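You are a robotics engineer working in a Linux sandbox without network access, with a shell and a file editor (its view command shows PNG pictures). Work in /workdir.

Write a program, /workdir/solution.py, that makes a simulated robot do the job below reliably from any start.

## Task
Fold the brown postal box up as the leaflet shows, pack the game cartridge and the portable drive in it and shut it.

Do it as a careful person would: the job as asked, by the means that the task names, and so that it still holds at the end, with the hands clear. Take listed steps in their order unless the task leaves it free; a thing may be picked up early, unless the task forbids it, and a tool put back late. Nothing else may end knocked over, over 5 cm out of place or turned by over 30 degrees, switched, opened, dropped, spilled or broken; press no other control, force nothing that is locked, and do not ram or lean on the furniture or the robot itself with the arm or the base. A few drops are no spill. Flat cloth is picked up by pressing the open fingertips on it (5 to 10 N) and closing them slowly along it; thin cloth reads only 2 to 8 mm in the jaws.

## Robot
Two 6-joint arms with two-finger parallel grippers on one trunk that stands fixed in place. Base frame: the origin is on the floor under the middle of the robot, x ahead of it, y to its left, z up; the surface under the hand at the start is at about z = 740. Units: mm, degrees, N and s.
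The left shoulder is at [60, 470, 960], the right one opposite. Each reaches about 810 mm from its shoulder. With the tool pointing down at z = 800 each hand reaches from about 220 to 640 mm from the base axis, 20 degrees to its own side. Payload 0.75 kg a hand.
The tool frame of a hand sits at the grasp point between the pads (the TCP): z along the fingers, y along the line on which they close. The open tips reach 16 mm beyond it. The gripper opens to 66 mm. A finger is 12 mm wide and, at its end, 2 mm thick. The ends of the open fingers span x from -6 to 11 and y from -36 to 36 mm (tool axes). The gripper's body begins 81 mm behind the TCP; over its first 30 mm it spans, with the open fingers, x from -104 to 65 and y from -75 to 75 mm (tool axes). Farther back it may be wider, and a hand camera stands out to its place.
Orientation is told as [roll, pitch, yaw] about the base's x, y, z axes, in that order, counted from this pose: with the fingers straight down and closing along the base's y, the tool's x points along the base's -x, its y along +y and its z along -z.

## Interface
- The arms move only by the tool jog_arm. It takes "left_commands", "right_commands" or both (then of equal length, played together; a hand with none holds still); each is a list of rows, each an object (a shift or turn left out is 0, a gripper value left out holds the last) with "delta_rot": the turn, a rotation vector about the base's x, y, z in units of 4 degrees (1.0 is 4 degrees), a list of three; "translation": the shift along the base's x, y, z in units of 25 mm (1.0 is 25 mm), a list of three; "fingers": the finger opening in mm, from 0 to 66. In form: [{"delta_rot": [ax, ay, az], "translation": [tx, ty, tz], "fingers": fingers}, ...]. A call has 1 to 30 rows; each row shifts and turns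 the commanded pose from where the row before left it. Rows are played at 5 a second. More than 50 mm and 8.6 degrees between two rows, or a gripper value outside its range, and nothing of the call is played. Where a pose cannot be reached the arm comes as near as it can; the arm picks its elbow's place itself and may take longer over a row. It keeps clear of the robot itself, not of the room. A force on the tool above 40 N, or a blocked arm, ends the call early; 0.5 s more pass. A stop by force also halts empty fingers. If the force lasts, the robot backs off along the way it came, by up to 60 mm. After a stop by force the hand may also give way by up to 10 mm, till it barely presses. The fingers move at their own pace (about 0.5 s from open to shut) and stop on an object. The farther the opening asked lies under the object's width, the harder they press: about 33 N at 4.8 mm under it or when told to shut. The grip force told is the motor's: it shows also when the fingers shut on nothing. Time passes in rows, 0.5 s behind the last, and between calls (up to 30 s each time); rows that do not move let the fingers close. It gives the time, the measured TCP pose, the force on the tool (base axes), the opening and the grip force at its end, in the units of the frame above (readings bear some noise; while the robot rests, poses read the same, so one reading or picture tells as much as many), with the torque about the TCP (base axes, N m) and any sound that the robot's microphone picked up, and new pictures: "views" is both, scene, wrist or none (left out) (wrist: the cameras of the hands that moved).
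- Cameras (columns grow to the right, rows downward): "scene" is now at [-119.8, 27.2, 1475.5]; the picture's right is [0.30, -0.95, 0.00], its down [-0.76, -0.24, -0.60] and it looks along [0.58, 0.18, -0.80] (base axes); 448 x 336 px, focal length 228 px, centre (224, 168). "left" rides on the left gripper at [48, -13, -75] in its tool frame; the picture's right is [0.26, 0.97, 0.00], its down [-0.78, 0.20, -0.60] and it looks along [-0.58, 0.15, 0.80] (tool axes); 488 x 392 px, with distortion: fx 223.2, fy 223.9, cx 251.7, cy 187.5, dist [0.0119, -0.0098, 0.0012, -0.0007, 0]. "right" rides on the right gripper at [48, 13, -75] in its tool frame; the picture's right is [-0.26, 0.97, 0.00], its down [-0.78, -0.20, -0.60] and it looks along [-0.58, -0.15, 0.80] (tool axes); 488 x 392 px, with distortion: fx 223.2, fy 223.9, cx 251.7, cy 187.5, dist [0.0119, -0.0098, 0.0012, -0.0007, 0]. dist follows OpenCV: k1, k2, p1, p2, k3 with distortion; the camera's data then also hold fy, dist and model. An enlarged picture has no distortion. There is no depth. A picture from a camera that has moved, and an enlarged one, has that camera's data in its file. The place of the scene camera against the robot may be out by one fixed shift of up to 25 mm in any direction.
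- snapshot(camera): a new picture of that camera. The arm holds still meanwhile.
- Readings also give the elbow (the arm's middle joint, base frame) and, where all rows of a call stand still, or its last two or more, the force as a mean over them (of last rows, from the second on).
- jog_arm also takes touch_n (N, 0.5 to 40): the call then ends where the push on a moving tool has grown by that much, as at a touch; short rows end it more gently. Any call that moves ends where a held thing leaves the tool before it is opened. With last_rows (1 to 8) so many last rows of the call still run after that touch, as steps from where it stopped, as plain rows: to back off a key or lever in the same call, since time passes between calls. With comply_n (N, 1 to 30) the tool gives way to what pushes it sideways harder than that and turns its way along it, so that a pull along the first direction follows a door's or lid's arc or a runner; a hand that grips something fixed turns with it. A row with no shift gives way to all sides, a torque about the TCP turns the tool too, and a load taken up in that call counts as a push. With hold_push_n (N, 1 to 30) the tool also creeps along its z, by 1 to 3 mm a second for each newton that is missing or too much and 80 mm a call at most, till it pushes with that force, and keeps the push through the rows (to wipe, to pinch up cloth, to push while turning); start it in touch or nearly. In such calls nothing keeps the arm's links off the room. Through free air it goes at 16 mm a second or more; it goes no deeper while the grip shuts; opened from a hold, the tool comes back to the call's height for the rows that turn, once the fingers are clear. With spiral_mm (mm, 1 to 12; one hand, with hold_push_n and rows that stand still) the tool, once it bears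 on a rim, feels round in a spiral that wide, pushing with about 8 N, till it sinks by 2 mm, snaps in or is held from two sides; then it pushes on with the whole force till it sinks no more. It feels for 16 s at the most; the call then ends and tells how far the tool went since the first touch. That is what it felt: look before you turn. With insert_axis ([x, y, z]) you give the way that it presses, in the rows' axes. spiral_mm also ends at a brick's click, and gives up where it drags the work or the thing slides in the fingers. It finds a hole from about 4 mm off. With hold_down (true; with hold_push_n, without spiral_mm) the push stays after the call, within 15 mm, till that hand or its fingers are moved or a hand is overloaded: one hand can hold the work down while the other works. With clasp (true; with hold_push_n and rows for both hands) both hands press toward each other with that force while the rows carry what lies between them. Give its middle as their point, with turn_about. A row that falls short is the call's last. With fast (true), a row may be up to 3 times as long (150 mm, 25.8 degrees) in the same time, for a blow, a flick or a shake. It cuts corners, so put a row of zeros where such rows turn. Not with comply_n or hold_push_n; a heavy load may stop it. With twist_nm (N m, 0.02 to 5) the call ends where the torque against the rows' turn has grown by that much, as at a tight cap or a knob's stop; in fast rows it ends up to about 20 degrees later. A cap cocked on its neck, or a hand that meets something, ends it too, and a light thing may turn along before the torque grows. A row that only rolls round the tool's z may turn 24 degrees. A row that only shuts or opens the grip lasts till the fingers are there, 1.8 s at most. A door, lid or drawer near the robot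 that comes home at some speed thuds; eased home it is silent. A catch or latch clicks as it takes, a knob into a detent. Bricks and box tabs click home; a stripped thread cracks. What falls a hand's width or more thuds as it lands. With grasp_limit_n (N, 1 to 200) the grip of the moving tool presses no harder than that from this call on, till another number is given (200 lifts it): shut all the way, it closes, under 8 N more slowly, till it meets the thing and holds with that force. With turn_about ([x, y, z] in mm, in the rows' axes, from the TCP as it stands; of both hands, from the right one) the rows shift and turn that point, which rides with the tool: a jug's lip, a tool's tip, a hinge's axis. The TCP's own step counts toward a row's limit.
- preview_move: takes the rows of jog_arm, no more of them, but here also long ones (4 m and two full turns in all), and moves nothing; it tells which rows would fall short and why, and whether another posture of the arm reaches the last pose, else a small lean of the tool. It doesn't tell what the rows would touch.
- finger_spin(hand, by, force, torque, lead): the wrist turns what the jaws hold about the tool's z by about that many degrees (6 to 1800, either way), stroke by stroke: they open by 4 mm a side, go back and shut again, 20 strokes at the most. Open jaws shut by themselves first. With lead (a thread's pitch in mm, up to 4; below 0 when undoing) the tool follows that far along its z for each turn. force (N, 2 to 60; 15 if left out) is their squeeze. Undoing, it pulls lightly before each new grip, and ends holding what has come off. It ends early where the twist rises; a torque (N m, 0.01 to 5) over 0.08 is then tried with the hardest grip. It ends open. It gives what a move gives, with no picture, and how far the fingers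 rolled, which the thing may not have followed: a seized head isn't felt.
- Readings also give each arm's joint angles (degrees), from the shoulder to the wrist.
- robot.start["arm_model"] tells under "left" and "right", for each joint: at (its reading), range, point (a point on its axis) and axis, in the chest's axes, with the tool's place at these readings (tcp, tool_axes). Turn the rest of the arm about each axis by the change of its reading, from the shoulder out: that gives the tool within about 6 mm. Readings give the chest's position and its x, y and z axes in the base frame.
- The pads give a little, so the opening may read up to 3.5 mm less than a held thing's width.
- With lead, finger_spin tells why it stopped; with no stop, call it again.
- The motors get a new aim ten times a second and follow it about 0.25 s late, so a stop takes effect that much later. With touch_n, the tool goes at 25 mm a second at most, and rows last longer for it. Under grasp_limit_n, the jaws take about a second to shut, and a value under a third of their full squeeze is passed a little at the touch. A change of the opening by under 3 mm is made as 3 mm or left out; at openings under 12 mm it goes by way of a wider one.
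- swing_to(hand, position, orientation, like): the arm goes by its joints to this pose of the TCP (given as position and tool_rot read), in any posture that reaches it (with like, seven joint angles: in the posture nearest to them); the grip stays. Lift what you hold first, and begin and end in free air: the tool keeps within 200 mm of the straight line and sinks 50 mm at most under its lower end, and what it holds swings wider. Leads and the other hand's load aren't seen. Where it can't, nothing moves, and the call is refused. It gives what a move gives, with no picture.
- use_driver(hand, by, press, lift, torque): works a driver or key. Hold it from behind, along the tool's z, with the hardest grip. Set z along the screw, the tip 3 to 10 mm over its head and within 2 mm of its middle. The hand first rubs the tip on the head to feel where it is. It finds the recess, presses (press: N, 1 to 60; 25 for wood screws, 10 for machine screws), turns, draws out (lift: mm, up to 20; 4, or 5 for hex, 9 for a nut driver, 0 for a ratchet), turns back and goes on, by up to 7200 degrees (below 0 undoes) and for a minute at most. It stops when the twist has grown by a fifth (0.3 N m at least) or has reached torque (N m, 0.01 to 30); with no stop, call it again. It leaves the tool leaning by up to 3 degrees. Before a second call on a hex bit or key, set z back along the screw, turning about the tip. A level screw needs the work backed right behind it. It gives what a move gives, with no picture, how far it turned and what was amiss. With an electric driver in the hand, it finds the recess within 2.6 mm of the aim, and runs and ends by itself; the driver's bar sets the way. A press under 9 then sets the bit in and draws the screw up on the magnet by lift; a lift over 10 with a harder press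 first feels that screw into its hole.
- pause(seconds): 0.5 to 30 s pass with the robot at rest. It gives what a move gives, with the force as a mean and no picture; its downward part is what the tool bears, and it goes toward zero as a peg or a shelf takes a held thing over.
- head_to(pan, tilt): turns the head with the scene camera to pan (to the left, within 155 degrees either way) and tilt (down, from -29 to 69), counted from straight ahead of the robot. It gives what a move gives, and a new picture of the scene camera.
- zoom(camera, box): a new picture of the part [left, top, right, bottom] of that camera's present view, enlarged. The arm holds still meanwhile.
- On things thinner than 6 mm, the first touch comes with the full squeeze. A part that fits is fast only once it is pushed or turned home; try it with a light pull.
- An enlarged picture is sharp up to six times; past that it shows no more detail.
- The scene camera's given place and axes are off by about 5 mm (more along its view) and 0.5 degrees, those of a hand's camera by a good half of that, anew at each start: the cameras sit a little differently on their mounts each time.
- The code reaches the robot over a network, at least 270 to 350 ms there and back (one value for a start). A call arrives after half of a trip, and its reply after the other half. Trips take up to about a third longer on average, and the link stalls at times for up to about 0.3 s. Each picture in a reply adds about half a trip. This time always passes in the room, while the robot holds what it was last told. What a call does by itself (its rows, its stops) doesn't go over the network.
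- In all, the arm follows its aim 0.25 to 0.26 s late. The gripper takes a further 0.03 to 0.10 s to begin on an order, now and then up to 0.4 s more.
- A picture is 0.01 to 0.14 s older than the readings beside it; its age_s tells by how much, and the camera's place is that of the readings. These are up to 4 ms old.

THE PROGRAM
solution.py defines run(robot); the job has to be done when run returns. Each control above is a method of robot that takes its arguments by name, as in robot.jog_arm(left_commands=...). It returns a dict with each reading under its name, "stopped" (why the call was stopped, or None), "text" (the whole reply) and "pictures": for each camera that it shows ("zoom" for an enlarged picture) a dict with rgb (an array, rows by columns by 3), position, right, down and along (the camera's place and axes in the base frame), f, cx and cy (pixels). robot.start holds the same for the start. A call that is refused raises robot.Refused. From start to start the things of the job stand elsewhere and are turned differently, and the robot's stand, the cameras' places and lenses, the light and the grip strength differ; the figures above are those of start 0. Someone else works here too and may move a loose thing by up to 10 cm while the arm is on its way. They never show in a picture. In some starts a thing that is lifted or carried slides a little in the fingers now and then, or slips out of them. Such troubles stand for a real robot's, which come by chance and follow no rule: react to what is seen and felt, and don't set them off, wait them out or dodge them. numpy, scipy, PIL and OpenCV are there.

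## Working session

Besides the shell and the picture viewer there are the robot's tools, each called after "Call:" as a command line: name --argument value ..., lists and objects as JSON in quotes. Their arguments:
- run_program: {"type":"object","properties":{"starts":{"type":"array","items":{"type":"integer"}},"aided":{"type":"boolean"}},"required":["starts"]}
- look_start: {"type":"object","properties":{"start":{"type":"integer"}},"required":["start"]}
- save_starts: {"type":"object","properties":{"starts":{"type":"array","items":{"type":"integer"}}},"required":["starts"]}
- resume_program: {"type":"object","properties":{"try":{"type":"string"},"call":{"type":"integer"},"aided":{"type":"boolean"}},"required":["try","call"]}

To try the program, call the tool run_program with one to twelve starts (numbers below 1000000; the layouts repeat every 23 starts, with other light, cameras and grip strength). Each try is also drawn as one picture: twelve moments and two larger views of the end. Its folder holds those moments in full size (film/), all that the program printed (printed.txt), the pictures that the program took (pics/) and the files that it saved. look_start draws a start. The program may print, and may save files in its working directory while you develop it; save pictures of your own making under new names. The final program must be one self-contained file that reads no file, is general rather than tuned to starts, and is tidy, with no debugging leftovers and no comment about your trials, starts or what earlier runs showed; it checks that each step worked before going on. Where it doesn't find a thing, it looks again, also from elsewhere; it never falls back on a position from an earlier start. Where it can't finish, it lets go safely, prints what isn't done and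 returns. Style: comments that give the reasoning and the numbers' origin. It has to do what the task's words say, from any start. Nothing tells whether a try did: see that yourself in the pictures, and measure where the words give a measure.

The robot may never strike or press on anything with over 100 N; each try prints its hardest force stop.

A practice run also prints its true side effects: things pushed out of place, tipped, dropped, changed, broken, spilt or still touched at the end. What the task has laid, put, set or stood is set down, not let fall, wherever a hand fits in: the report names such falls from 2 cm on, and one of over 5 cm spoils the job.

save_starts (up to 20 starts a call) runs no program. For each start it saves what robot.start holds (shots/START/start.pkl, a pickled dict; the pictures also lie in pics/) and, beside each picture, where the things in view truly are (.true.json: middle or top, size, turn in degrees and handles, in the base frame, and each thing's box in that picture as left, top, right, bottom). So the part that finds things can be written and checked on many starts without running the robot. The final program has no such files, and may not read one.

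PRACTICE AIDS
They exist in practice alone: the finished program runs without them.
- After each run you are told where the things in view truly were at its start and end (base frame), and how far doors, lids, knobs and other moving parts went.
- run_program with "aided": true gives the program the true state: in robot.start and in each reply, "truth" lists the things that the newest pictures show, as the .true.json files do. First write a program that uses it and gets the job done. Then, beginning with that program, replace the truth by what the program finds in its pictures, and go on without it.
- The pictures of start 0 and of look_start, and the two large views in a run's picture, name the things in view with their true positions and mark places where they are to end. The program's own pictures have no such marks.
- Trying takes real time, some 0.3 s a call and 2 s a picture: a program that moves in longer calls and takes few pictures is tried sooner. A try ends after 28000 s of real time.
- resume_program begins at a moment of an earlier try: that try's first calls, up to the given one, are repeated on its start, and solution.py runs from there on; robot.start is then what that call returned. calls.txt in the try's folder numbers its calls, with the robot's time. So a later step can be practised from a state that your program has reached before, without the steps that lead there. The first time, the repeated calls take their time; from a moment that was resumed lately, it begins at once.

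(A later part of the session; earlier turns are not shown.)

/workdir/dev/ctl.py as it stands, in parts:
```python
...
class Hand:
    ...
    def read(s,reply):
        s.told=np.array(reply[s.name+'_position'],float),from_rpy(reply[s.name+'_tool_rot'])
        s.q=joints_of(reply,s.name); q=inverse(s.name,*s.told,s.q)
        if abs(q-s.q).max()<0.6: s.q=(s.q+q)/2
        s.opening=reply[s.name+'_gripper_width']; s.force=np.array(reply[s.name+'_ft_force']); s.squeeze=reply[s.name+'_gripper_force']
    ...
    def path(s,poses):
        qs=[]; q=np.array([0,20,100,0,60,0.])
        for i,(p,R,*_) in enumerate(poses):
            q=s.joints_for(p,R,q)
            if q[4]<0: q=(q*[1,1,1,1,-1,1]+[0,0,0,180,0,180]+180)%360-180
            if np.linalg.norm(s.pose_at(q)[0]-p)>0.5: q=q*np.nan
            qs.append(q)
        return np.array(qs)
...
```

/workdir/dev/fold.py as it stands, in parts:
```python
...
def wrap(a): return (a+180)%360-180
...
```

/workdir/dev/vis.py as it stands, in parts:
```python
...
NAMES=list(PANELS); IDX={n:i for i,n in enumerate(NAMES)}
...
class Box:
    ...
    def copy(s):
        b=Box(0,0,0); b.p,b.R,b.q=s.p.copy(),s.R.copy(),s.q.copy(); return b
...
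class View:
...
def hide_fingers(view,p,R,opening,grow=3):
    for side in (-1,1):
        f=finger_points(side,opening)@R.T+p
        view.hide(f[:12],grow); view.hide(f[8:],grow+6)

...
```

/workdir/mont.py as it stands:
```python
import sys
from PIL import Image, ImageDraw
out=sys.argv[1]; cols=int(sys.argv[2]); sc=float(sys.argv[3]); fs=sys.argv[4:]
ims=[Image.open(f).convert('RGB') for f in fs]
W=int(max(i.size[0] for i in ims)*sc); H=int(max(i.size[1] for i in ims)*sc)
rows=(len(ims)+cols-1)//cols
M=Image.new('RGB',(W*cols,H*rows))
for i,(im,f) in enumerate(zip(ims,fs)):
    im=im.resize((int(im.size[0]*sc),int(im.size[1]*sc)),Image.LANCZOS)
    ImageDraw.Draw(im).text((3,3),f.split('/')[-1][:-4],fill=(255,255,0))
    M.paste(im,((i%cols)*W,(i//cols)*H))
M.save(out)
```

```bash
cd /workdir && cat dev/devtools.py dev/p1.py dev/p7.py dev/dbg.py build.py u.py
```

```text
import pickle,base64,zlib,time
np.set_printoptions(suppress=True,precision=1,linewidth=200)
LIMIT=1500; T0=time.time(); RIG=None; REC=[]; _LOG=open('log.txt','w')
def _fmt(a): return '%.2f'%a if isinstance(a,(float,np.floating)) else str(a)
def log(*a): print('[%d]'%(RIG.calls if RIG else 0),*[_fmt(x) for x in a],file=_LOG,flush=True)
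def say(*a): log(*a); print('[%d]'%(RIG.calls if RIG else 0),*[_fmt(x) for x in a])
def angles(box): return ' '.join('%s=%.0f'%(n.replace(' ','_'),a) for n,a in zip(NAMES,box.q) if abs(a)>0.5)
def truth(r=None):
    r=r or RIG.lastpic; T=r.get('truth') or []
    if isinstance(T,dict): T=T.get('things',[])
    return ' '.join(('%s=%.1f'%(t['name'][17:].replace(' ','_'),t['now']) if 'now' in t else 'box=%s,%.0f,tilt%s'%([int(c) for c in t['centre']],t['yaw'],t.get('tilt'))) for t in T if t['name'].startswith('brown') and (abs(t.get('now',0))>0.6 or t['name']=='brown postal box'))
def show(tag,v,box,info):
    cv2.imwrite('v%03d_%s.png'%(RIG.calls,tag),draw(v,box,1)[...,::-1])
    log('see',tag,info['n'],info['share'],box.p[:2],box.yaw,angles(box),'cam',info['x'][-6:],'| T',truth())
SEEN=set()
class Spy:
    def __init__(s,robot): s._r=robot; s.start=robot.start; s.Refused=robot.Refused
    def __getattr__(s,n):
        f=getattr(s._r,n)
        def g(**k):
            if time.time()-T0>LIMIT: raise SystemError('time guard')
            r=f(**k)
            if RIG and 'left_position' in r:
                REC.append((n,k,{a:b for a,b in r.items() if a not in('pictures','truth','text')},{h:RIG.hands[h].cmd for h in RIG.hands}))
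            if r.get('pictures') and RIG: RIG.lastpic={'truth':r.get('truth')}
            for line in r.get('text','').splitlines():
                if not re.match(r'(left|right)_|chest|time:|head pan|stopped',line) and re.sub(r'[-0-9.]+','',line)[:50] not in SEEN:
                    log('TEXT',line[:250],[a for a in r if not re.match('left_|right_|chest',a)])
                    if not re.search('click|sound|hear|thud|crack|microph',line,re.I): SEEN.add(re.sub(r'[-0-9.]+','',line)[:50])
            return r
        return g
def checkpoint(name,**extra):
    d={k:v for k,v in RIG.__dict__.items() if k not in('robot','last','info')}
    enc=lambda o:('H',o.__dict__) if isinstance(o,Hand) else ('B',o.__dict__) if isinstance(o,Box) else o
    d={k:enc(v) for k,v in d.items() if k!='hands'}
    pickle.dump((d,{k:enc(v) for k,v in extra.items()}),open('ck_%s.pkl'%name,'wb')); log('CHECKPOINT',name,RIG.calls)
def restore(rig,blob):
    d,extra=pickle.loads(zlib.decompress(base64.b64decode(blob)))
    def dec(o):
        if isinstance(o,tuple) and len(o)==2 and isinstance(o[0],str) and o[0] in 'HB' and isinstance(o[1],dict):
            x=object.__new__(Hand if o[0]=='H' else Box); x.__dict__.update(o[1]); return x
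        return o
    rig.__dict__.update({k:dec(v) for k,v in d.items()}); rig.hands={'left':rig.left,'right':rig.right}
    return {k:dec(v) for k,v in extra.items()}
def rep(h,box,tag=''):
    p,R=h.pose; loc=lambda P:box.R.T@(P-[*box.p[:2],TABLE])
    log(tag,h.name,'tip-',loc(h.tip(-1)),'tip+',loc(h.tip(1)),'z',(box.R.T@R[:,2]).round(2).tolist(),'err',p-h.pose_at(h.goal)[0],'F',h.force,'g',h.opening,h.squeeze)
def spy(P,half=50,tag='',cam='right'):
    if getattr(RIG,'spyview',None) is None or RIG.spyview[0]!=cam:
        pic=RIG.call('snapshot',camera=cam)['pictures'][cam]; v=View(pic); RIG.spyview=(cam,v.p,v.R,v.f,v.c,v.size)
    _,p,R,f,c,size=RIG.spyview; d=(np.array(P,float)-p)@R; u,w=np.clip(d[:2]/d[2]*f+c,[half,half*.8],size-[half,half*.8])
    r=RIG.call('zoom',camera=cam,box=[int(u-half),int(w-half*.8),int(u+half),int(w+half*.8)])
    im=r['pictures']['zoom']['rgb']; cv2.imwrite('z%03d_%s.png'%(RIG.calls,tag),(255*(np.array(im)/255)**0.7).astype(np.uint8)[::-1,::-1,::-1]); log('spy',tag,truth())
TN={'left side':'side-','right side':'side+','left front ear':'front ear-','right front ear':'front ear+','left back ear':'back ear-','right back ear':'back ear+','front wall':'front','wall top':'top','inner wall':'inner','back wall':'back','lid':'lid','left lid wing':'wing-','right lid wing':'wing+','lid flap':'flap'}
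def true_box(box,cam='left'):
    if cam: RIG.call('snapshot',camera=cam)
    T=RIG.lastpic['truth']; T=T.get('things',[]) if isinstance(T,dict) else T; box=box.copy()
    for t in T:
        if t['name']=='brown postal box': box.p[:2]=t['centre'][:2]; box.R=rotv([0,0,t['yaw']])
        elif t['name'][17:] in TN and 'now' in t: box[TN[t['name'][17:]]]=t['now']
    return box
def see(rig,box,free,tag,sd=2,radii=(14,8,4,3)):
    hand=rig.left; r=rig.call('snapshot',camera='left'); t=true_box(box,None)
    pickle.dump(dict(pic=r['pictures']['left'],hand=dict(hand.__dict__),prior=box.__dict__,true=t.__dict__,free=free),open('s%03d_%s.pkl'%(rig.calls,tag),'wb'))
    v=rig.wrist_view(hand,r); new,info=fit([v],t,[sd,sd,0,0,0,sd/3],np.zeros(len(NAMES)),(1,1,1,.4,.4,.4),radii)
    hand.local+=info['x'][-6:]; show(tag,v,new,info); return new
def brief(*names):
    T=RIG.lastpic['truth'] or []; T=T.get('things',[]) if isinstance(T,dict) else T; out=''
    for t in T:
        if t['name']=='brown postal box': out+='(%d,%d,%d,%d,t%d) '%(*t['centre'],t['yaw'],t['tilt'])
        elif 'now' in t and TN.get(t['name'][17:]) in names: out+='%s=%.1f '%(TN[t['name'][17:]],t['now'])
    return out
WATCH=[]
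def tips(c,tag):
    L=RIG.left; p,R=L.pose; f=lambda v:'%.1f,%.1f'%tuple(v)
    log('  ',tag,'A',f(c.local(L.tip(-c.flip))),'B',f(c.local(L.tip(c.flip))),'ln %.1f'%np.degrees(np.arcsin(c.flip*R[2,1])),'F %.0f,%.0f'%(L.force@c.u,L.force[2]),'g %.1f %.1f'%(L.opening,L.squeeze),brief(c.name,*WATCH) if RIG.last.get('pictures') else '')
def truth(r=None):
    T=RIG.lastpic['truth'] or []; T=T.get('things',[]) if isinstance(T,dict) else T
    return brief(*[TN[t['name'][17:]] for t in T if 'now' in t and t['name'][17:] in TN and abs(t['now'])>2])
def show(tag,v,box,info):
    cv2.imwrite('v%03d_%s.png'%(RIG.calls,tag),draw(v,box,1)[...,::-1])
    log('see',tag,info['n'],info['share'],box.p[:2],'%.1f'%box.yaw,'| T',truth())
def begin(robot):
    global RIG
    import signal
    def boom(*a): raise SystemError('wall clock guard')
    try: signal.signal(signal.SIGALRM,boom); signal.alarm(LIMIT)
    except Exception as e: print('no alarm',e)
    robot=Spy(robot); RIG=rig=Rig(robot); rig.lastpic={'truth':robot.start.get('truth')}
    if CK: return rig,restore(rig,CK)
    box=true_box(Box(0,0,0),None)
    rig.swing(rig.right,[350,-300,1050],DOWN); o=np.r_[box.p[:2]-[403,299],0]*0.7
    rig.calibrate(rig.left,box,[(np.array(p)+o,from_rpy(r)) for p,r in (([400,300,900],[0,0,0]),([360,330,860],[0,0,-90]),([330,300,820],[0,25,80]),([480,300,820],[20,-15,80]))],False)
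    checkpoint('cal',box=box); return rig,dict(box=box)
def true_item(name,T=None):
    T=T or RIG.lastpic['truth']; T=T.get('things',[]) if isinstance(T,dict) else T
    return next(((*t['centre'][:2],t['yaw']) for t in T if t['name']==name),None)
def see_item(rig,name,item):
    r=rig.call('snapshot',camera='left'); t=true_item(name)
    pickle.dump(dict(pic=r['pictures']['left'],hand=dict(rig.left.__dict__),prior=item,true=t,name=name),open('i%03d.pkl'%rig.calls,'wb')); log('item',name,item,t)
    return item if t is None else (t[0],t[1],item[2]+(t[2]-item[2]+90)%180-90)
def reseat(rig):
    for h in rig.hands.values(): h.read(rig.robot.start); h.cmd=h.told; h.sense[:]=0; h.goal=h.q.copy(); h.pressing=False
    rig.sync(rig.left); return true_box(Box(0,0,0),'scene')
LIMIT=2700
def run(robot):
    items={n:true_item(n,robot.start['truth']) for n in ('game cartridge','portable drive')} if not CK else None
    rig,ex=begin(robot); box=ex['box']; L=rig.left; variant=int(box.p[0]+box.p[1])%3
    try:
        names=sorted(('side-','side+'),key=lambda n:-prise_score(L,box,n)); log('RES first',names[0],[(round(prise_score(L,box,n)),round(facing(box,n))) for n in names])
        box=raise_panel(rig,box,names[0],79)
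        if prise_score(L,box,names[1])<9: box=drag(rig,box,Box(354,370,-108))
        box=raise_panel(rig,box,names[1],79); goal=Box(420,315,-29); box=drag(rig,box,goal)
        checkpoint('sides',box=box)
        for name in ('front ear-','back ear-','back ear+','front ear+'): box=fold_ear(rig,box,name,150 if name[0]=='f' else 160)
        box=drag(rig,box,goal); checkpoint('ears',box=box); WATCH[:]=['top','inner','side-','side+']
        box=tip_forward(rig,box); box=bend_top(rig,box,Box(410,338,0)); box=roll_front(rig,box)
        checkpoint('rolled',box=box,items=items); WATCH[:]=[]
        if box['front']<80: return
        box=drag(rig,box,Box(400,320,-40)); box=drag(rig,box,Box(360,340,-100))
        for name in ('wing-','wing+'): box=raise_panel(rig,box,name,74)
        box=drag(rig,box,Box(400,265,-10)); box=raise_panel(rig,box,'flap',88)
        box=drag(rig,box,Box(410,255,-6)); checkpoint('flaps',box=box,items=items)
        box=raise_back(rig,box); checkpoint('back',box=box,items=items)
        for (name,item),across in zip(sorted(items.items(),key=lambda x:np.hypot(x[1][0]-60,x[1][1]-470)),(-33,33)):
            box=pack(rig,box,name,item,54 if name[0]=='g' else 50,across)
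        checkpoint('packed',box=box)
        box=crease_lid(rig,box); checkpoint('lifted',box=box); log('RES variant',(83,86,89)[variant])
        box=shut_lid(rig,box,(83,86,89)[variant]); checkpoint('shut',box=box)
        rig.call('pause',seconds=20); rig.call('snapshot',camera='scene'); say('END',truth())
    except Halted as e: say('HALT',e)
LIMIT=2000
def run(robot):
    rig,ex=begin(robot); L=rig.left; items=ex['items']; reseat(rig); rig.calls=287; box=true_box(folded(ex['box'],flap=0),'scene')
    try:
        box=raise_panel(rig,box,'flap',43)
        box=drag(rig,box,Box(410,255,-6))
        box=raise_back(rig,box)
        for (name,item),across in zip(sorted(items.items(),key=lambda x:np.hypot(x[1][0]-60,x[1][1]-470)),(-33,33)):
            box=pack(rig,box,name,item,54 if name[0]=='g' else 50,across)
        checkpoint('packed',box=box)
        box=shut_lid(rig,box); checkpoint('shut',box=box)
        for _ in range(2): rig.call('pause',seconds=20); rig.call('snapshot',camera='scene'); say('END',truth())
    except Halted as e: say('HALT',e)
def draw(v,box,sc=2,found=None):
    im=cv2.resize((255*(v.rgb/255)**0.75).astype(np.uint8),None,fx=sc,fy=sc,interpolation=cv2.INTER_CUBIC).copy()
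    cs,_=cv2.findContours(cv2.resize(v.hidden,None,fx=sc,fy=sc,interpolation=cv2.INTER_NEAREST),cv2.RETR_LIST,cv2.CHAIN_APPROX_SIMPLE); cv2.drawContours(im,cs,-1,(90,90,160),1)
    e=edges(v,box)
    if len(e['i']):
        wh,val=find_edges(v,e,3); good=((abs(wh)<1.5)&(val>0)).any(1)
        for uv,g,f in zip(e['uv'],good,e['faint']):
            cv2.circle(im,tuple(np.round((uv*sc-.5)*8).astype(int)),10,((0,255,255) if f else (0,255,0)) if g else ((255,0,255) if f else (255,0,0)),-1,cv2.LINE_AA,3)
    return im
def tile(ims,cols,path):
    H=max(i.shape[0] for i in ims);W=max(i.shape[1] for i in ims); M=np.zeros((H*((len(ims)+cols-1)//cols),W*cols,3),np.uint8)
    for k,i in enumerate(ims): M[k//cols*H:k//cols*H+i.shape[0],k%cols*W:k%cols*W+i.shape[1]]=i
    cv2.imwrite(path,M[...,::-1])
import sys,base64,zlib
main=sys.argv[1]; src=''.join(open(f'dev/{f}.py').read()+'\n' for f in ('vis','kin','ctl','fold','dbg','devtools'))
ck=None
if len(sys.argv)>2:
    import pickle
    raw=open(sys.argv[2],'rb').read(); ck=base64.b64encode(zlib.compress(raw)).decode(); print('resume at call',pickle.loads(raw)[0]['calls'])
open('solution.py','w').write(src+f'CK={ck!r}\n'+open(f'dev/{main}.py').read())
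src=open('/workdir/solution.py').read().replace("open('log.txt','w')","open('/tmp/log.txt','w')"); exec(src)
import pickle
st=pickle.load(open('/workdir/shots/0/start.pkl','rb')); L=Hand('left',st)
```

```bash
cd /workdir && cat > ds.py <<'E'
exec(open('u.py').read())
import glob,os,collections
def mkbox(d):
    b=Box(0,0,0); b.__dict__.update({k:np.array(v) for k,v in d.items()}); return b
def mkhand(d):
    h=object.__new__(Hand); h.__dict__.update({k:(v.copy() if isinstance(v,np.ndarray) else v) for k,v in d.items()}); return h
def load(f):
    d=pickle.load(open(f,'rb')); d['hand']=mkhand(d['hand']); d['prior']=mkbox(d['prior']); d['true']=mkbox(d['true']); d['tag']=os.path.basename(f)[5:-4]; d['f']=f
    return d
def mkview(d):
    h=d['hand']; v=View(d['pic']); p,R=h.pose; v.p,v.R,v.anchor=p+R@h.mount[0],R@h.mount[1],p.copy(); hide_fingers(v,p,R,h.opening); return v
FILES=sorted(glob.glob('runs/067_start*/s[0-9]*.pkl'))+sorted(glob.glob('runs/07[68]*/s[0-9]*.pkl'))
E
cat > /tmp/a.py <<'E'
exec(open('ds.py').read())
D=[load(f) for f in FILES]; print(len(D))
by=collections.defaultdict(list)
for d in D: by[d['tag']].append(d)
for t,ds in by.items():
    dp=np.array([np.linalg.norm(d['prior'].p-d['true'].p) for d in ds]); dy=np.array([abs(wrap(d['prior'].yaw-d['true'].yaw)) for d in ds]); dq=np.array([d['true'].q-d['prior'].q for d in ds])
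    print('%-8s n=%3d dp med %.1f p90 %.1f max %.0f  dyaw med %.1f p90 %.1f max %.0f'%(t,len(ds),np.median(dp),np.percentile(dp,90),dp.max(),np.median(dy),np.percentile(dy,90),dy.max()),' '.join('%s[%.0f,%.0f]'%(NAMES[k],dq[:,k].min(),dq[:,k].max()) for k in range(15) if abs(dq[:,k]).max()>3))
E
python3 /tmp/a.py; for s in 6 2; do grep -c . runs/067_start$s/calls.txt; tail -2 runs/067_start$s/calls.txt | cut -c1-150; done; ls runs/067_start6/v*.png | wc -l; ls -d runs/067*
```

```text
443
above    n= 52 dp med 0.7 p90 1.2 max 2  dyaw med 0.1 p90 0.3 max 0 
halted   n=  8 dp med 0.5 p90 1.8 max 4  dyaw med 0.1 p90 0.3 max 1 side-[0,16]
again    n=  8 dp med 1.2 p90 1.7 max 2  dyaw med 0.3 p90 0.5 max 1 
folded   n= 77 dp med 4.6 p90 13.1 max 34  dyaw med 0.6 p90 2.2 max 4 side-[-18,2] side+[-18,1] front ear-[-26,0] front ear+[-22,0] back ear-[-27,0] back ear+[-22,0] wing-[-8,5] wing+[-11,6] flap[-5,9]
wall     n= 42 dp med 0.9 p90 1.7 max 148  dyaw med 0.1 p90 0.5 max 179 front ear-[0,6]
dragged  n= 42 dp med 3.6 p90 5.4 max 154  dyaw med 0.0 p90 1.0 max 171 side+[-1,6] top[-14,0] inner[-7,0] back[-0,6]
prised   n= 44 dp med 17.5 p90 34.9 max 38  dyaw med 5.0 p90 8.1 max 9 wing-[-3,0]
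ear      n= 39 dp med 0.7 p90 1.2 max 114  dyaw med 0.2 p90 0.3 max 176 
eared    n= 31 dp med 6.6 p90 65.1 max 149  dyaw med 4.1 p90 35.0 max 91 side-[-4,3] side+[-4,0] front ear-[-28,5] front ear+[-0,6] back ear-[-52,4] back ear+[-71,3]
tipped   n=  7 dp med 1.1 p90 20.3 max 26  dyaw med 1.0 p90 11.5 max 14 side-[-5,8] side+[-1,6] front ear-[-1,22] back ear-[0,23] back ear+[0,5] front[-11,-0]
rim      n=  7 dp med 0.7 p90 1.1 max 1  dyaw med 0.1 p90 0.3 max 0 
bent     n=  7 dp med 1.0 p90 3.2 max 3  dyaw med 0.0 p90 0.4 max 1 top[-4,-1]
pushed   n= 14 dp med 22.2 p90 35.4 max 36  dyaw med 0.1 p90 0.8 max 1 front ear-[-0,3] front[0,21] top[0,9] inner[0,4]
rolled   n=  7 dp med 1.7 p90 2.4 max 3  dyaw med 0.1 p90 0.2 max 0 side-[1,9] side+[0,5] front ear-[0,5] top[-10,-8] inner[8,9]
press    n=  7 dp med 0.5 p90 0.8 max 1  dyaw med 0.1 p90 0.1 max 0 
pressed  n=  7 dp med 1.5 p90 1.9 max 2  dyaw med 0.1 p90 0.2 max 0 top[2,9] inner[-9,-2]
back     n=  9 dp med 0.6 p90 1.7 max 2  dyaw med 0.2 p90 0.3 max 0 
backed   n=  8 dp med 1.9 p90 3.2 max 3  dyaw med 0.2 p90 0.5 max 1 back ear-[-0,4] back ear+[-0,7] back[-45,-3] lid[-0,19]
packed   n= 12 dp med 1.5 p90 2.4 max 4  dyaw med 0.3 p90 0.6 max 1 
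lid      n=  2 dp med 1.1 p90 1.2 max 1  dyaw med 0.1 p90 0.1 max 0 
creased  n=  3 dp med 4.0 p90 20.2 max 24  dyaw med 0.7 p90 0.8 max 1 back ear-[0,4] back[-14,-4] lid[-9,1] flap[-9,3]
behind   n=  5 dp med 1.0 p90 1.4 max 2  dyaw med 0.0 p90 0.2 max 0 
shut     n=  4 dp med 4.0 p90 21.7 max 28  dyaw med 0.2 p90 1.5 max 2 back[-40,0] lid[-41,3] flap[-86,-1]
ajar     n=  1 dp med 3.6 p90 3.6 max 4  dyaw med 0.2 p90 0.2 max 0 lid[4,4] flap[-14,-14]
384
383 847.6 s pause
384 847.9 s snapshot
381
380 808.1 s jog_arm
381 812.5 s jog_arm
54
runs/067_start0
runs/067_start12
runs/067_start14
runs/067_start17
runs/067_start18
runs/067_start19
runs/067_start2
runs/067_start22
runs/067_start3
runs/067_start6
```

```bash
cd /workdir && python3 mont.py /tmp/m.png 6 0.62 $(ls runs/067_start6/v*.png | head -36)
```

```text
(no output)
```

View /tmp/m.png

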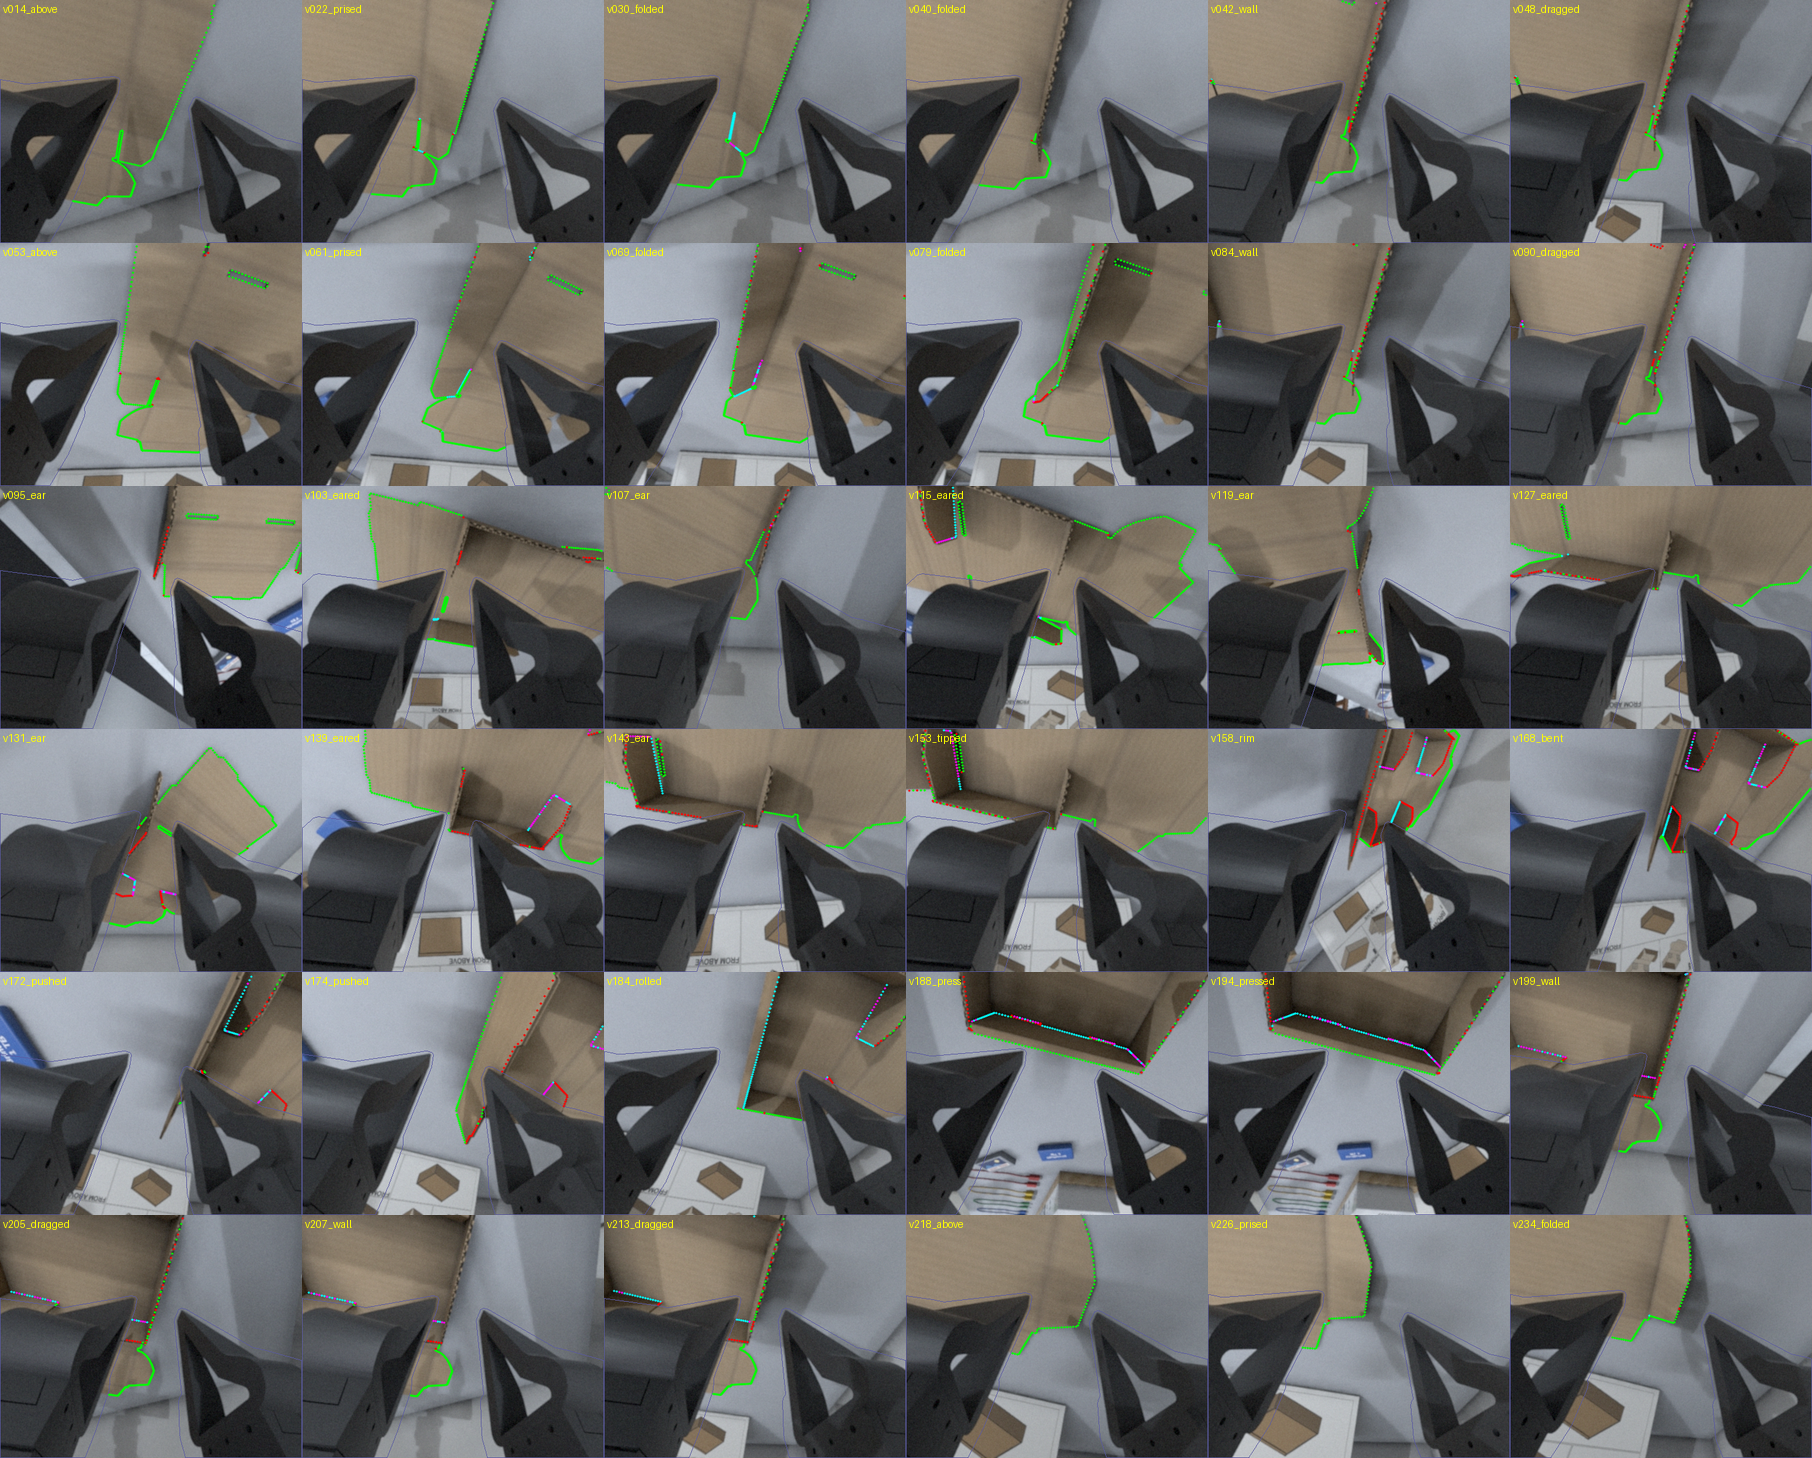

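```bash
cd /workdir && for s in 2 14 19; do echo == $s; grep -E "see (folded|ear|eared|dragged)|shut|lean" runs/067_start$s/log.txt | sed -n 1,22p | cut -c1-235; done
```

```text
== 2
[27]    lean 35 48.8 A -17.5,3.7 B 17.6,35.8 ln 42.4 F 12,25 g 47.6 5.5 
[30] see folded 185 0.97 [462.3 320.6] 24.8 | T (463,321,741,25,t0) side-=42.0 
[35]    lean 58 40.8 A -26.8,3.1 B 0.6,27.7 ln 42.0 F 12,24 g 36.8 0.1 
[36]    shut 28.0 A -26.9,3.3 B -8.6,19.8 ln 42.1 F 14,26 g 24.6 0.0 
[37]    shut 6.0 A -26.3,3.6 B -16.4,12.9 ln 43.0 F 16,28 g 13.6 11.8 
[40] see folded 140 0.93 [465.8 322.6] 24.9 | T (466,322,742,25,t0) side-=89.8 back ear-=-25.2 front ear-=-25.2 
[49] see dragged 181 0.78 [358.1 372.5] -107.8 | T (359,372,742,-108,t0) side-=89.1 back ear-=-25.2 front ear-=-25.2 
[67]    lean 36 49.2 A -20.2,3.3 B 15.2,35.9 ln 42.6 F 8,23 g 48.1 4.4 
[70] see folded 231 0.93 [370.1 381.9] -113.7 | T (371,382,741,-114,t0) side+=40.1 side-=88.9 back ear-=-25.2 front ear-=-25.2 
[75]    lean 58 40.7 A -26.6,2.9 B -1.0,26.0 ln 42.1 F 9,19 g 34.5 0.1 
[76]    shut 26.4 A -27.3,2.7 B -10.2,18.3 ln 42.5 F 9,21 g 23.2 0.0 
[77]    shut 6.0 A -26.0,3.3 B -16.7,12.1 ln 43.2 F 9,24 g 12.8 9.0 
[80] see folded 266 0.91 [371.4 385.9] -114.0 | T (372,385,742,-114,t0) side+=87.4 back ear+=-11.1 front ear+=-10.9 side-=88.8 back ear-=-25.2 front ear-=-25.2 
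[91] see dragged 187 0.84 [416.8 317.3] -29.1 | T (417,317,742,-29,t0) side-=89.2 back ear-=-25.2 front ear-=-25.2 side+=87.2 back ear+=-11.1 front ear+=-10.9 
[96] see ear 111 0.95 [417.6 316.5] -28.9 | T (417,317,742,-29,t0) front ear-=-25.2 side-=89.2 back ear-=-25.2 front ear+=-10.9 side+=87.2 back ear+=-11.1 
[104] see eared 179 0.99 [389.1 373.8] 6.1 | T (389,375,742,6,t0) front ear-=57.9 side-=88.5 front ear+=-10.9 side+=87.1 back ear-=-25.2 back ear+=-11.1 
[108] see ear 42 0.75 [388.6 374.9] 6.0 | T (389,375,742,6,t0) back ear-=-25.2 side-=88.5 front ear-=57.9 back ear+=-11.1 side+=87.1 
[116] see eared 186 0.95 [278.7 321.9] -63.2 | T (279,321,742,-63,t0) back ear-=39.4 side-=88.5 back ear+=-11.1 front ear-=57.9 side+=87.0 
[120] see ear 181 0.88 [280.1 321.5] -63.1 | T (279,321,742,-63,t0) back ear+=-11.1 side+=87.0 back ear-=39.4 front ear+=-10.9 side-=88.5 front ear-=57.9 
[128] see eared 180 0.84 [274.2 310.7] -56.2 | T (274,311,741,-56,t0) back ear+=85.6 side+=83.6 back ear-=39.5 front ear+=-10.9 side-=90.6 front ear-=58.8 
[132] see ear 363 0.62 [274.2 310. ] -56.0 | T (274,311,741,-56,t0) front ear+=-10.9 side+=83.6 back ear+=85.6 front ear-=58.8 side-=90.6 back ear-=39.5 
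[140] see eared 175 0.61 [275.3 307.2] -56.0 | T (275,307,742,-56,t0) front ear+=90.4 side+=83.7 back ear+=85.6 front ear-=58.8 side-=90.5 back ear-=39.5 
== 14
[27]    lean 36 48.9 A -19.2,5.1 B 15.5,37.7 ln 43.2 F 14,24 g 47.7 6.1 
[30] see folded 165 1.00 [396.7 237.7] 8.5 | T (398,238,741,9,t0) side-=42.9 
[40]    lean 58 41.2 A -26.6,3.1 B -0.1,27.4 ln 42.4 F 12,22 g 36.0 0.1 
[41]    shut 27.4 A -26.9,3.3 B -7.7,21.0 ln 42.6 F 14,24 g 26.1 0.0 
[42]    shut 6.0 A -26.3,3.3 B -15.8,13.1 ln 43.1 F 16,28 g 14.4 10.9 
[45] see folded 212 0.79 [400.9 237.9] 8.1 | T (401,238,741,8,t0) side-=90.0 front ear-=-26.4 back ear-=-26.4 
[57] see dragged 125 0.83 [355.6 370. ] -107.2 | T (356,371,742,-107,t0) side-=90.1 back ear-=-26.4 front ear-=-26.4 
[75]    lean 35 49.2 A -17.5,4.1 B 18.0,36.9 ln 42.7 F 9,22 g 48.3 2.6 
[78] see folded 225 0.98 [363.9 377.7] -112.1 | T (365,378,741,-112,t0) side+=40.9 side-=89.4 back ear-=-26.3 front ear-=-26.3 
[83]    lean 58 40.1 A -24.7,3.8 B 1.9,28.1 ln 42.3 F 9,22 g 36.0 0.0 
[84]    shut 27.4 A -25.0,3.7 B -6.8,20.7 ln 42.8 F 10,23 g 24.9 0.1 
[85]    shut 6.0 A -24.5,4.2 B -15.5,12.6 ln 43.0 F 10,27 g 12.3 10.8 
[88] see folded 258 0.87 [365.4 382.2] -112.5 | T (366,381,741,-112,t0) side+=87.1 back ear+=-12.2 front ear+=-12.2 side-=89.3 back ear-=-26.3 front ear-=-26.3 
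[99] see dragged 158 0.72 [417.1 317.3] -29.3 | T (417,317,741,-29,t0) side-=89.7 back ear-=-26.3 front ear-=-26.3 side+=86.7 back ear+=-12.2 front ear+=-12.2 
[104] see ear 90 1.00 [417.8 317.3] -29.0 | T (417,317,741,-29,t0) front ear-=-26.3 side-=89.7 back ear-=-26.3 front ear+=-12.2 side+=86.7 back ear+=-12.2 
[112] see eared 164 0.99 [390.1 373.7] 6.3 | T (390,374,742,6,t0) front ear-=56.8 side-=89.0 front ear+=-12.2 side+=86.6 back ear-=-26.3 back ear+=-12.2 
[116] see ear 43 0.80 [390.8 373.8] 6.1 | T (390,374,742,6,t0) back ear-=-26.3 side-=89.0 front ear-=56.8 back ear+=-12.2 side+=86.6 
[124] see eared 144 0.99 [272.2 323.7] -69.3 | T (272,323,742,-69,t0) back ear-=33.4 side-=88.3 front ear-=61.4 back ear+=-12.2 side+=86.6 
[128] see ear 181 0.67 [272.5 323.8] -69.2 | T (272,323,742,-69,t0) back ear+=-12.2 side+=86.6 back ear-=33.4 front ear+=-12.2 side-=88.3 front ear-=61.4 
[136] see eared 146 0.84 [266.7 318.4] -65.0 | T (267,318,742,-65,t0) back ear+=88.3 side+=83.2 back ear-=33.4 front ear+=-12.2 side-=91.1 front ear-=66.0 
[140] see ear 320 0.49 [266.4 318.6] -65.0 | T (267,318,742,-65,t0) front ear+=-12.2 side+=83.2 back ear+=88.3 front ear-=66.0 side-=91.0 back ear-=33.4 
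[148] see eared 136 0.37 [270.9 314.9] -68.0 | T (271,314,741,-68,t0) front ear+=88.6 side+=82.2 back ear+=88.3 front ear-=65.9 side-=90.7 back ear-=33.5 
== 19
[28]    lean 33 49.0 A -15.8,4.6 B 18.0,35.4 ln 42.2 F 4,16 g 45.8 0.0 
[31] see folded 189 0.98 [390.  276.9] -103.0 | T (390,276,741,-103,t0) side-=32.3 
[36]    lean 56 39.8 A -22.1,4.6 B 3.8,28.2 ln 42.2 F 11,18 g 35.1 0.1 
[37]    shut 26.8 A -22.5,4.6 B -3.8,21.7 ln 42.2 F 11,23 g 25.4 0.1 
[38]    shut 6.0 A -21.0,5.4 B -13.6,12.2 ln 42.6 F 11,25 g 10.1 10.5 
[41] see folded 99 0.97 [391.1 269.7] -102.8 | T (391,269,741,-103,t0) side-=85.2 back ear-=-4.1 front ear-=-4.3 
[77]    lean 34 49.1 A -16.5,5.1 B 17.8,36.2 ln 42.1 F 8,19 g 46.4 4.4 
[80] see folded 234 0.96 [409.4 302.2] -110.7 | T (410,303,741,-111,t0) side+=32.0 side-=83.7 back ear-=-4.1 front ear-=-4.4 
[85]    lean 54 40.4 A -20.8,4.6 B 5.3,27.7 ln 41.5 F 8,20 g 34.9 0.0 
[86]    shut 26.6 A -21.9,4.9 B -2.8,22.2 ln 42.0 F 8,20 g 25.8 0.1 
[88]    shut 6.0 A -22.4,4.7 B -18.2,8.5 ln 41.9 F 7,18 g 5.7 0.1 
[91] see folded 147 0.99 [421.4 318.6] -112.1 | T (422,319,741,-112,t0) side+=75.2 side-=83.6 back ear-=-4.1 front ear-=-4.4 
[96]    lean 72 32.0 A -32.9,5.2 B -12.7,23.5 ln 42.1 F 6,18 g 27.3 0.0 
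[97]    shut 21.2 A -33.0,4.9 B -18.8,17.8 ln 42.0 F 7,20 g 19.3 0.0 
[98]    shut 6.0 A -29.4,7.8 B -22.2,14.5 ln 42.6 F 7,23 g 9.9 9.4 
[101] see folded 273 0.89 [424.8 324. ] -112.9 | T (425,324,741,-113,t0) side+=88.7 back ear+=-13.6 front ear+=-13.3 side-=83.5 back ear-=-4.2 front ear-=-4.4 
[112] see dragged 136 0.81 [417.1 317.5] -29.2 | T (418,317,742,-29,t0) side-=85.2 back ear-=-4.2 front ear-=-4.4 side+=88.5 back ear+=-13.6 front ear+=-13.3 
[117] see ear 173 0.85 [418.8 315.7] -28.7 | T (418,317,742,-29,t0) front ear-=-4.4 side-=85.2 back ear-=-4.2 front ear+=-13.3 side+=88.5 back ear+=-13.6 
[125] see eared 151 0.94 [418.4 324.3] -23.9 | T (418,325,742,-24,t0) front ear-=86.3 side-=82.0 back ear-=-4.2 front ear+=-13.3 side+=88.4 back ear+=-13.5 
[129] see ear 110 0.90 [417.5 324.8] -23.9 | T (418,325,742,-24,t0) back ear-=-4.2 side-=82.0 front ear-=86.3 back ear+=-13.5 side+=88.4 
[137] see eared 273 0.87 [415.3 320.7] -27.1 | T (415,321,741,-27,t0) back ear-=88.5 side-=78.8 front ear-=86.1 back ear+=-13.5 side+=88.4 
[141] see ear 164 0.89 [415.6 321.3] -27.4 | T (415,321,741,-27,t0) back ear+=-13.5 side+=88.4 back ear-=88.5 front ear+=-13.3 side-=78.8 front ear-=86.1 
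```

```bash
cd /workdir && for s in 6 0 3 17 18; do echo == $s; grep -E "see (ear|eared)" runs/067_start$s/log.txt | sed -n 1,8p | cut -c1-200; done
```

```text
== 6
[95] see ear 164 0.87 [417.9 316. ] -29.0 | T (417,317,741,-29,t0) front ear-=-11.5 side-=87.0 back ear-=-11.4 front ear+=-22.2 side+=89.0 back ear+=-22.2 
[103] see eared 167 0.89 [417.7 318.3] -27.8 | T (417,319,741,-28,t0) front ear-=88.8 side-=85.6 back ear-=-11.4 side+=88.8 front ear+=-22.2 back ear+=-22.2 
[107] see ear 89 0.82 [417. 320.] -27.8 | T (417,319,741,-28,t0) back ear-=-11.4 side-=85.6 front ear-=88.8 back ear+=-22.2 side+=88.8 
[115] see eared 277 0.93 [409.7 314.9] -32.9 | T (410,314,741,-33,t0) back ear-=87.0 side-=83.2 front ear-=88.6 back ear+=-22.2 side+=88.8 
[119] see ear 181 0.89 [411.3 315.5] -32.8 | T (410,314,741,-33,t0) back ear+=-22.2 side+=88.8 back ear-=87.0 front ear+=-22.2 side-=83.2 front ear-=88.6 
[127] see eared 179 0.85 [412.5 304.1] -26.7 | T (412,304,742,-27,t0) back ear+=86.0 side+=85.9 back ear-=87.0 front ear+=-22.2 side-=83.2 front ear-=88.5 
[131] see ear 286 0.85 [413.6 302.7] -26.8 | T (412,304,742,-27,t0) front ear+=-22.2 side+=85.9 back ear+=86.0 front ear-=88.5 side-=83.2 back ear-=87.0 
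[139] see eared 183 0.69 [411.3 301.3] -27.0 | T (411,302,741,-27,t0) front ear+=90.8 side+=84.8 back ear+=86.0 front ear-=88.4 side-=83.2 back ear-=87.0 
== 0
[104] see ear 128 0.92 [417.7 316.5] -28.9 | T (417,317,742,-29,t0) front ear-=-13.3 side-=87.6 back ear-=-13.4 front ear+=-15.5 side+=88.2 back ear+=-15.5 
[112] see eared 150 0.91 [415.6 319. ] -28.0 | T (415,319,742,-28,t0) front ear-=88.3 side-=86.9 front ear+=-15.5 side+=88.1 back ear-=-13.4 back ear+=-15.5 
[116] see ear 67 0.95 [415.1 319. ] -27.8 | T (415,319,742,-28,t0) back ear-=-13.4 side-=86.9 front ear-=88.3 back ear+=-15.5 side+=88.1 
[124] see eared 267 0.95 [410.6 314.6] -31.3 | T (410,315,741,-31,t0) back ear-=88.0 side-=85.2 front ear-=88.1 back ear+=-15.5 side+=88.0 
[128] see ear 159 0.91 [411.2 314.9] -31.2 | T (410,315,741,-31,t0) back ear+=-15.5 side+=88.0 back ear-=88.0 front ear+=-15.5 side-=85.2 front ear-=88.1 
[136] see eared 113 0.96 [412.8 304.2] -25.0 | T (412,305,742,-25,t0) back ear+=86.1 side+=85.4 back ear-=87.9 front ear+=-15.5 side-=85.2 front ear-=88.0 
[140] see ear 333 0.86 [412.4 304. ] -25.0 | T (412,305,742,-25,t0) front ear+=-15.5 side+=85.4 back ear+=86.1 front ear-=88.0 side-=85.2 back ear-=87.9 
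[148] see eared 138 0.66 [414.1 303.7] -26.2 | T (414,304,742,-26,t0) front ear+=89.9 side+=84.3 front ear-=88.0 back ear+=86.0 side-=85.1 back ear-=87.9 
== 3
[95] see ear 115 0.96 [419.9 315.8] -28.9 | T (419,316,742,-29,t0) front ear-=-20.2 side-=88.5 back ear-=-20.2 side+=87.3 back ear+=-12.0 
[103] see eared 163 0.90 [420.4 317.9] -26.9 | T (420,319,741,-27,t0) front ear-=88.6 side-=85.9 front ear+=-11.8 back ear-=-20.2 side+=87.2 back ear+=-12.0 
[107] see ear 64 0.92 [419.8 318.7] -26.7 | T (420,319,741,-27,t0) back ear-=-20.2 side-=85.9 front ear-=88.6 back ear+=-12.0 side+=87.2 
[115] see eared 272 0.95 [415.3 314.8] -30.3 | T (415,315,742,-30,t0) back ear-=88.7 side-=82.0 front ear-=88.4 back ear+=-11.9 side+=87.2 
[119] see ear 190 0.85 [416.5 315. ] -30.2 | T (415,315,742,-30,t0) back ear+=-11.9 side+=87.2 back ear-=88.7 front ear+=-11.8 side-=82.0 front ear-=88.4 
[127] see eared 140 0.96 [418.1 296.7] -19.3 | T (418,297,742,-19,t0) back ear+=81.6 side+=84.5 back ear-=88.7 front ear+=-11.8 side-=82.0 front ear-=88.2 
[131] see ear 311 0.85 [418.7 295.7] -19.2 | T (418,297,742,-19,t0) front ear+=-11.8 side+=84.5 back ear+=81.6 front ear-=88.2 side-=82.0 back ear-=88.7 
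[139] see eared 144 0.65 [421.6 293.7] -20.7 | T (421,294,741,-21,t0) front ear+=89.6 side+=83.6 front ear-=88.2 back ear+=81.6 side-=82.0 back ear-=88.7 
== 17
[90] see ear 142 1.00 [417.8 317.7] -28.9 | T (419,319,742,-29,t0) front ear-=-7.6 side-=86.0 back ear-=-7.9 side+=83.0 
[98] see eared 145 0.84 [417.  319.8] -28.2 | T (418,320,741,-28,t0) front ear-=88.6 side-=85.2 back ear-=-7.9 side+=83.0 
[102] see ear 64 0.98 [417.8 320.3] -27.9 | T (418,320,741,-28,t0) back ear-=-7.9 side-=85.2 front ear-=88.6 side+=83.0 
[110] see eared 254 0.85 [414.4 314.5] -31.7 | T (414,315,741,-32,t0) back ear-=87.9 side-=82.2 front ear-=88.4 side+=82.9 
[114] see ear 112 0.77 [413.4 314.5] -32.0 | T (414,315,741,-32,t0) side+=82.9 back ear-=87.9 side-=82.2 front ear-=88.4 
[122] see eared 123 0.76 [409.8 308.7] -28.3 | T (410,309,742,-28,t0) back ear+=88.3 side+=78.9 back ear-=87.9 side-=82.2 front ear-=88.4 
[126] see ear 341 0.77 [409.3 307.7] -28.3 | T (410,309,742,-28,t0) side+=78.9 back ear+=88.3 front ear-=88.4 side-=82.2 back ear-=87.9 
[134] see eared 164 0.64 [408.5 304.7] -27.3 | T (409,305,742,-27,t0) front ear+=90.6 side+=78.4 back ear+=88.3 front ear-=88.3 side-=82.2 back ear-=87.9 
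== 18
[92] see ear 141 0.91 [416.9 316.9] -29.6 | T (416,318,741,-30,t0) front ear-=-13.5 side-=88.2 back ear-=-13.5 front ear+=-10.1 side+=86.2 back ear+=-10.2 
[100] see eared 167 0.96 [411.8 332.1] -21.9 | T (411,333,742,-22,t0) front ear-=84.3 side-=87.7 front ear+=-10.1 side+=86.2 back ear-=-13.5 back ear+=-10.2 
[104] see ear 85 0.92 [411.4 332.9] -22.0 | T (411,333,742,-22,t0) back ear-=-13.5 side-=87.7 front ear-=84.3 back ear+=-10.2 side+=86.2 
[112] see eared 272 0.97 [399.  325.4] -29.0 | T (399,326,741,-29,t0) back ear-=85.0 side-=86.8 front ear-=84.2 back ear+=-10.2 side+=86.1 
[116] see ear 223 0.78 [400.2 325.7] -29.0 | T (399,326,741,-29,t0) back ear+=-10.2 side+=86.1 back ear-=85.0 front ear+=-10.1 side-=86.8 front ear-=84.2 
[124] see eared 165 0.87 [400.  313.3] -22.0 | T (399,314,742,-22,t0) back ear+=85.2 side+=83.2 back ear-=85.0 front ear+=-10.1 side-=86.7 front ear-=84.1 
[128] see ear 360 0.77 [399.4 312.3] -22.0 | T (399,314,742,-22,t0) front ear+=-10.1 side+=83.2 back ear+=85.2 front ear-=84.1 side-=86.7 back ear-=85.0 
[136] see eared 168 0.68 [401.1 311.6] -23.0 | T (401,312,742,-23,t0) front ear+=90.4 side+=81.4 back ear+=85.2 front ear-=84.0 side-=86.7 back ear-=85.0 
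```

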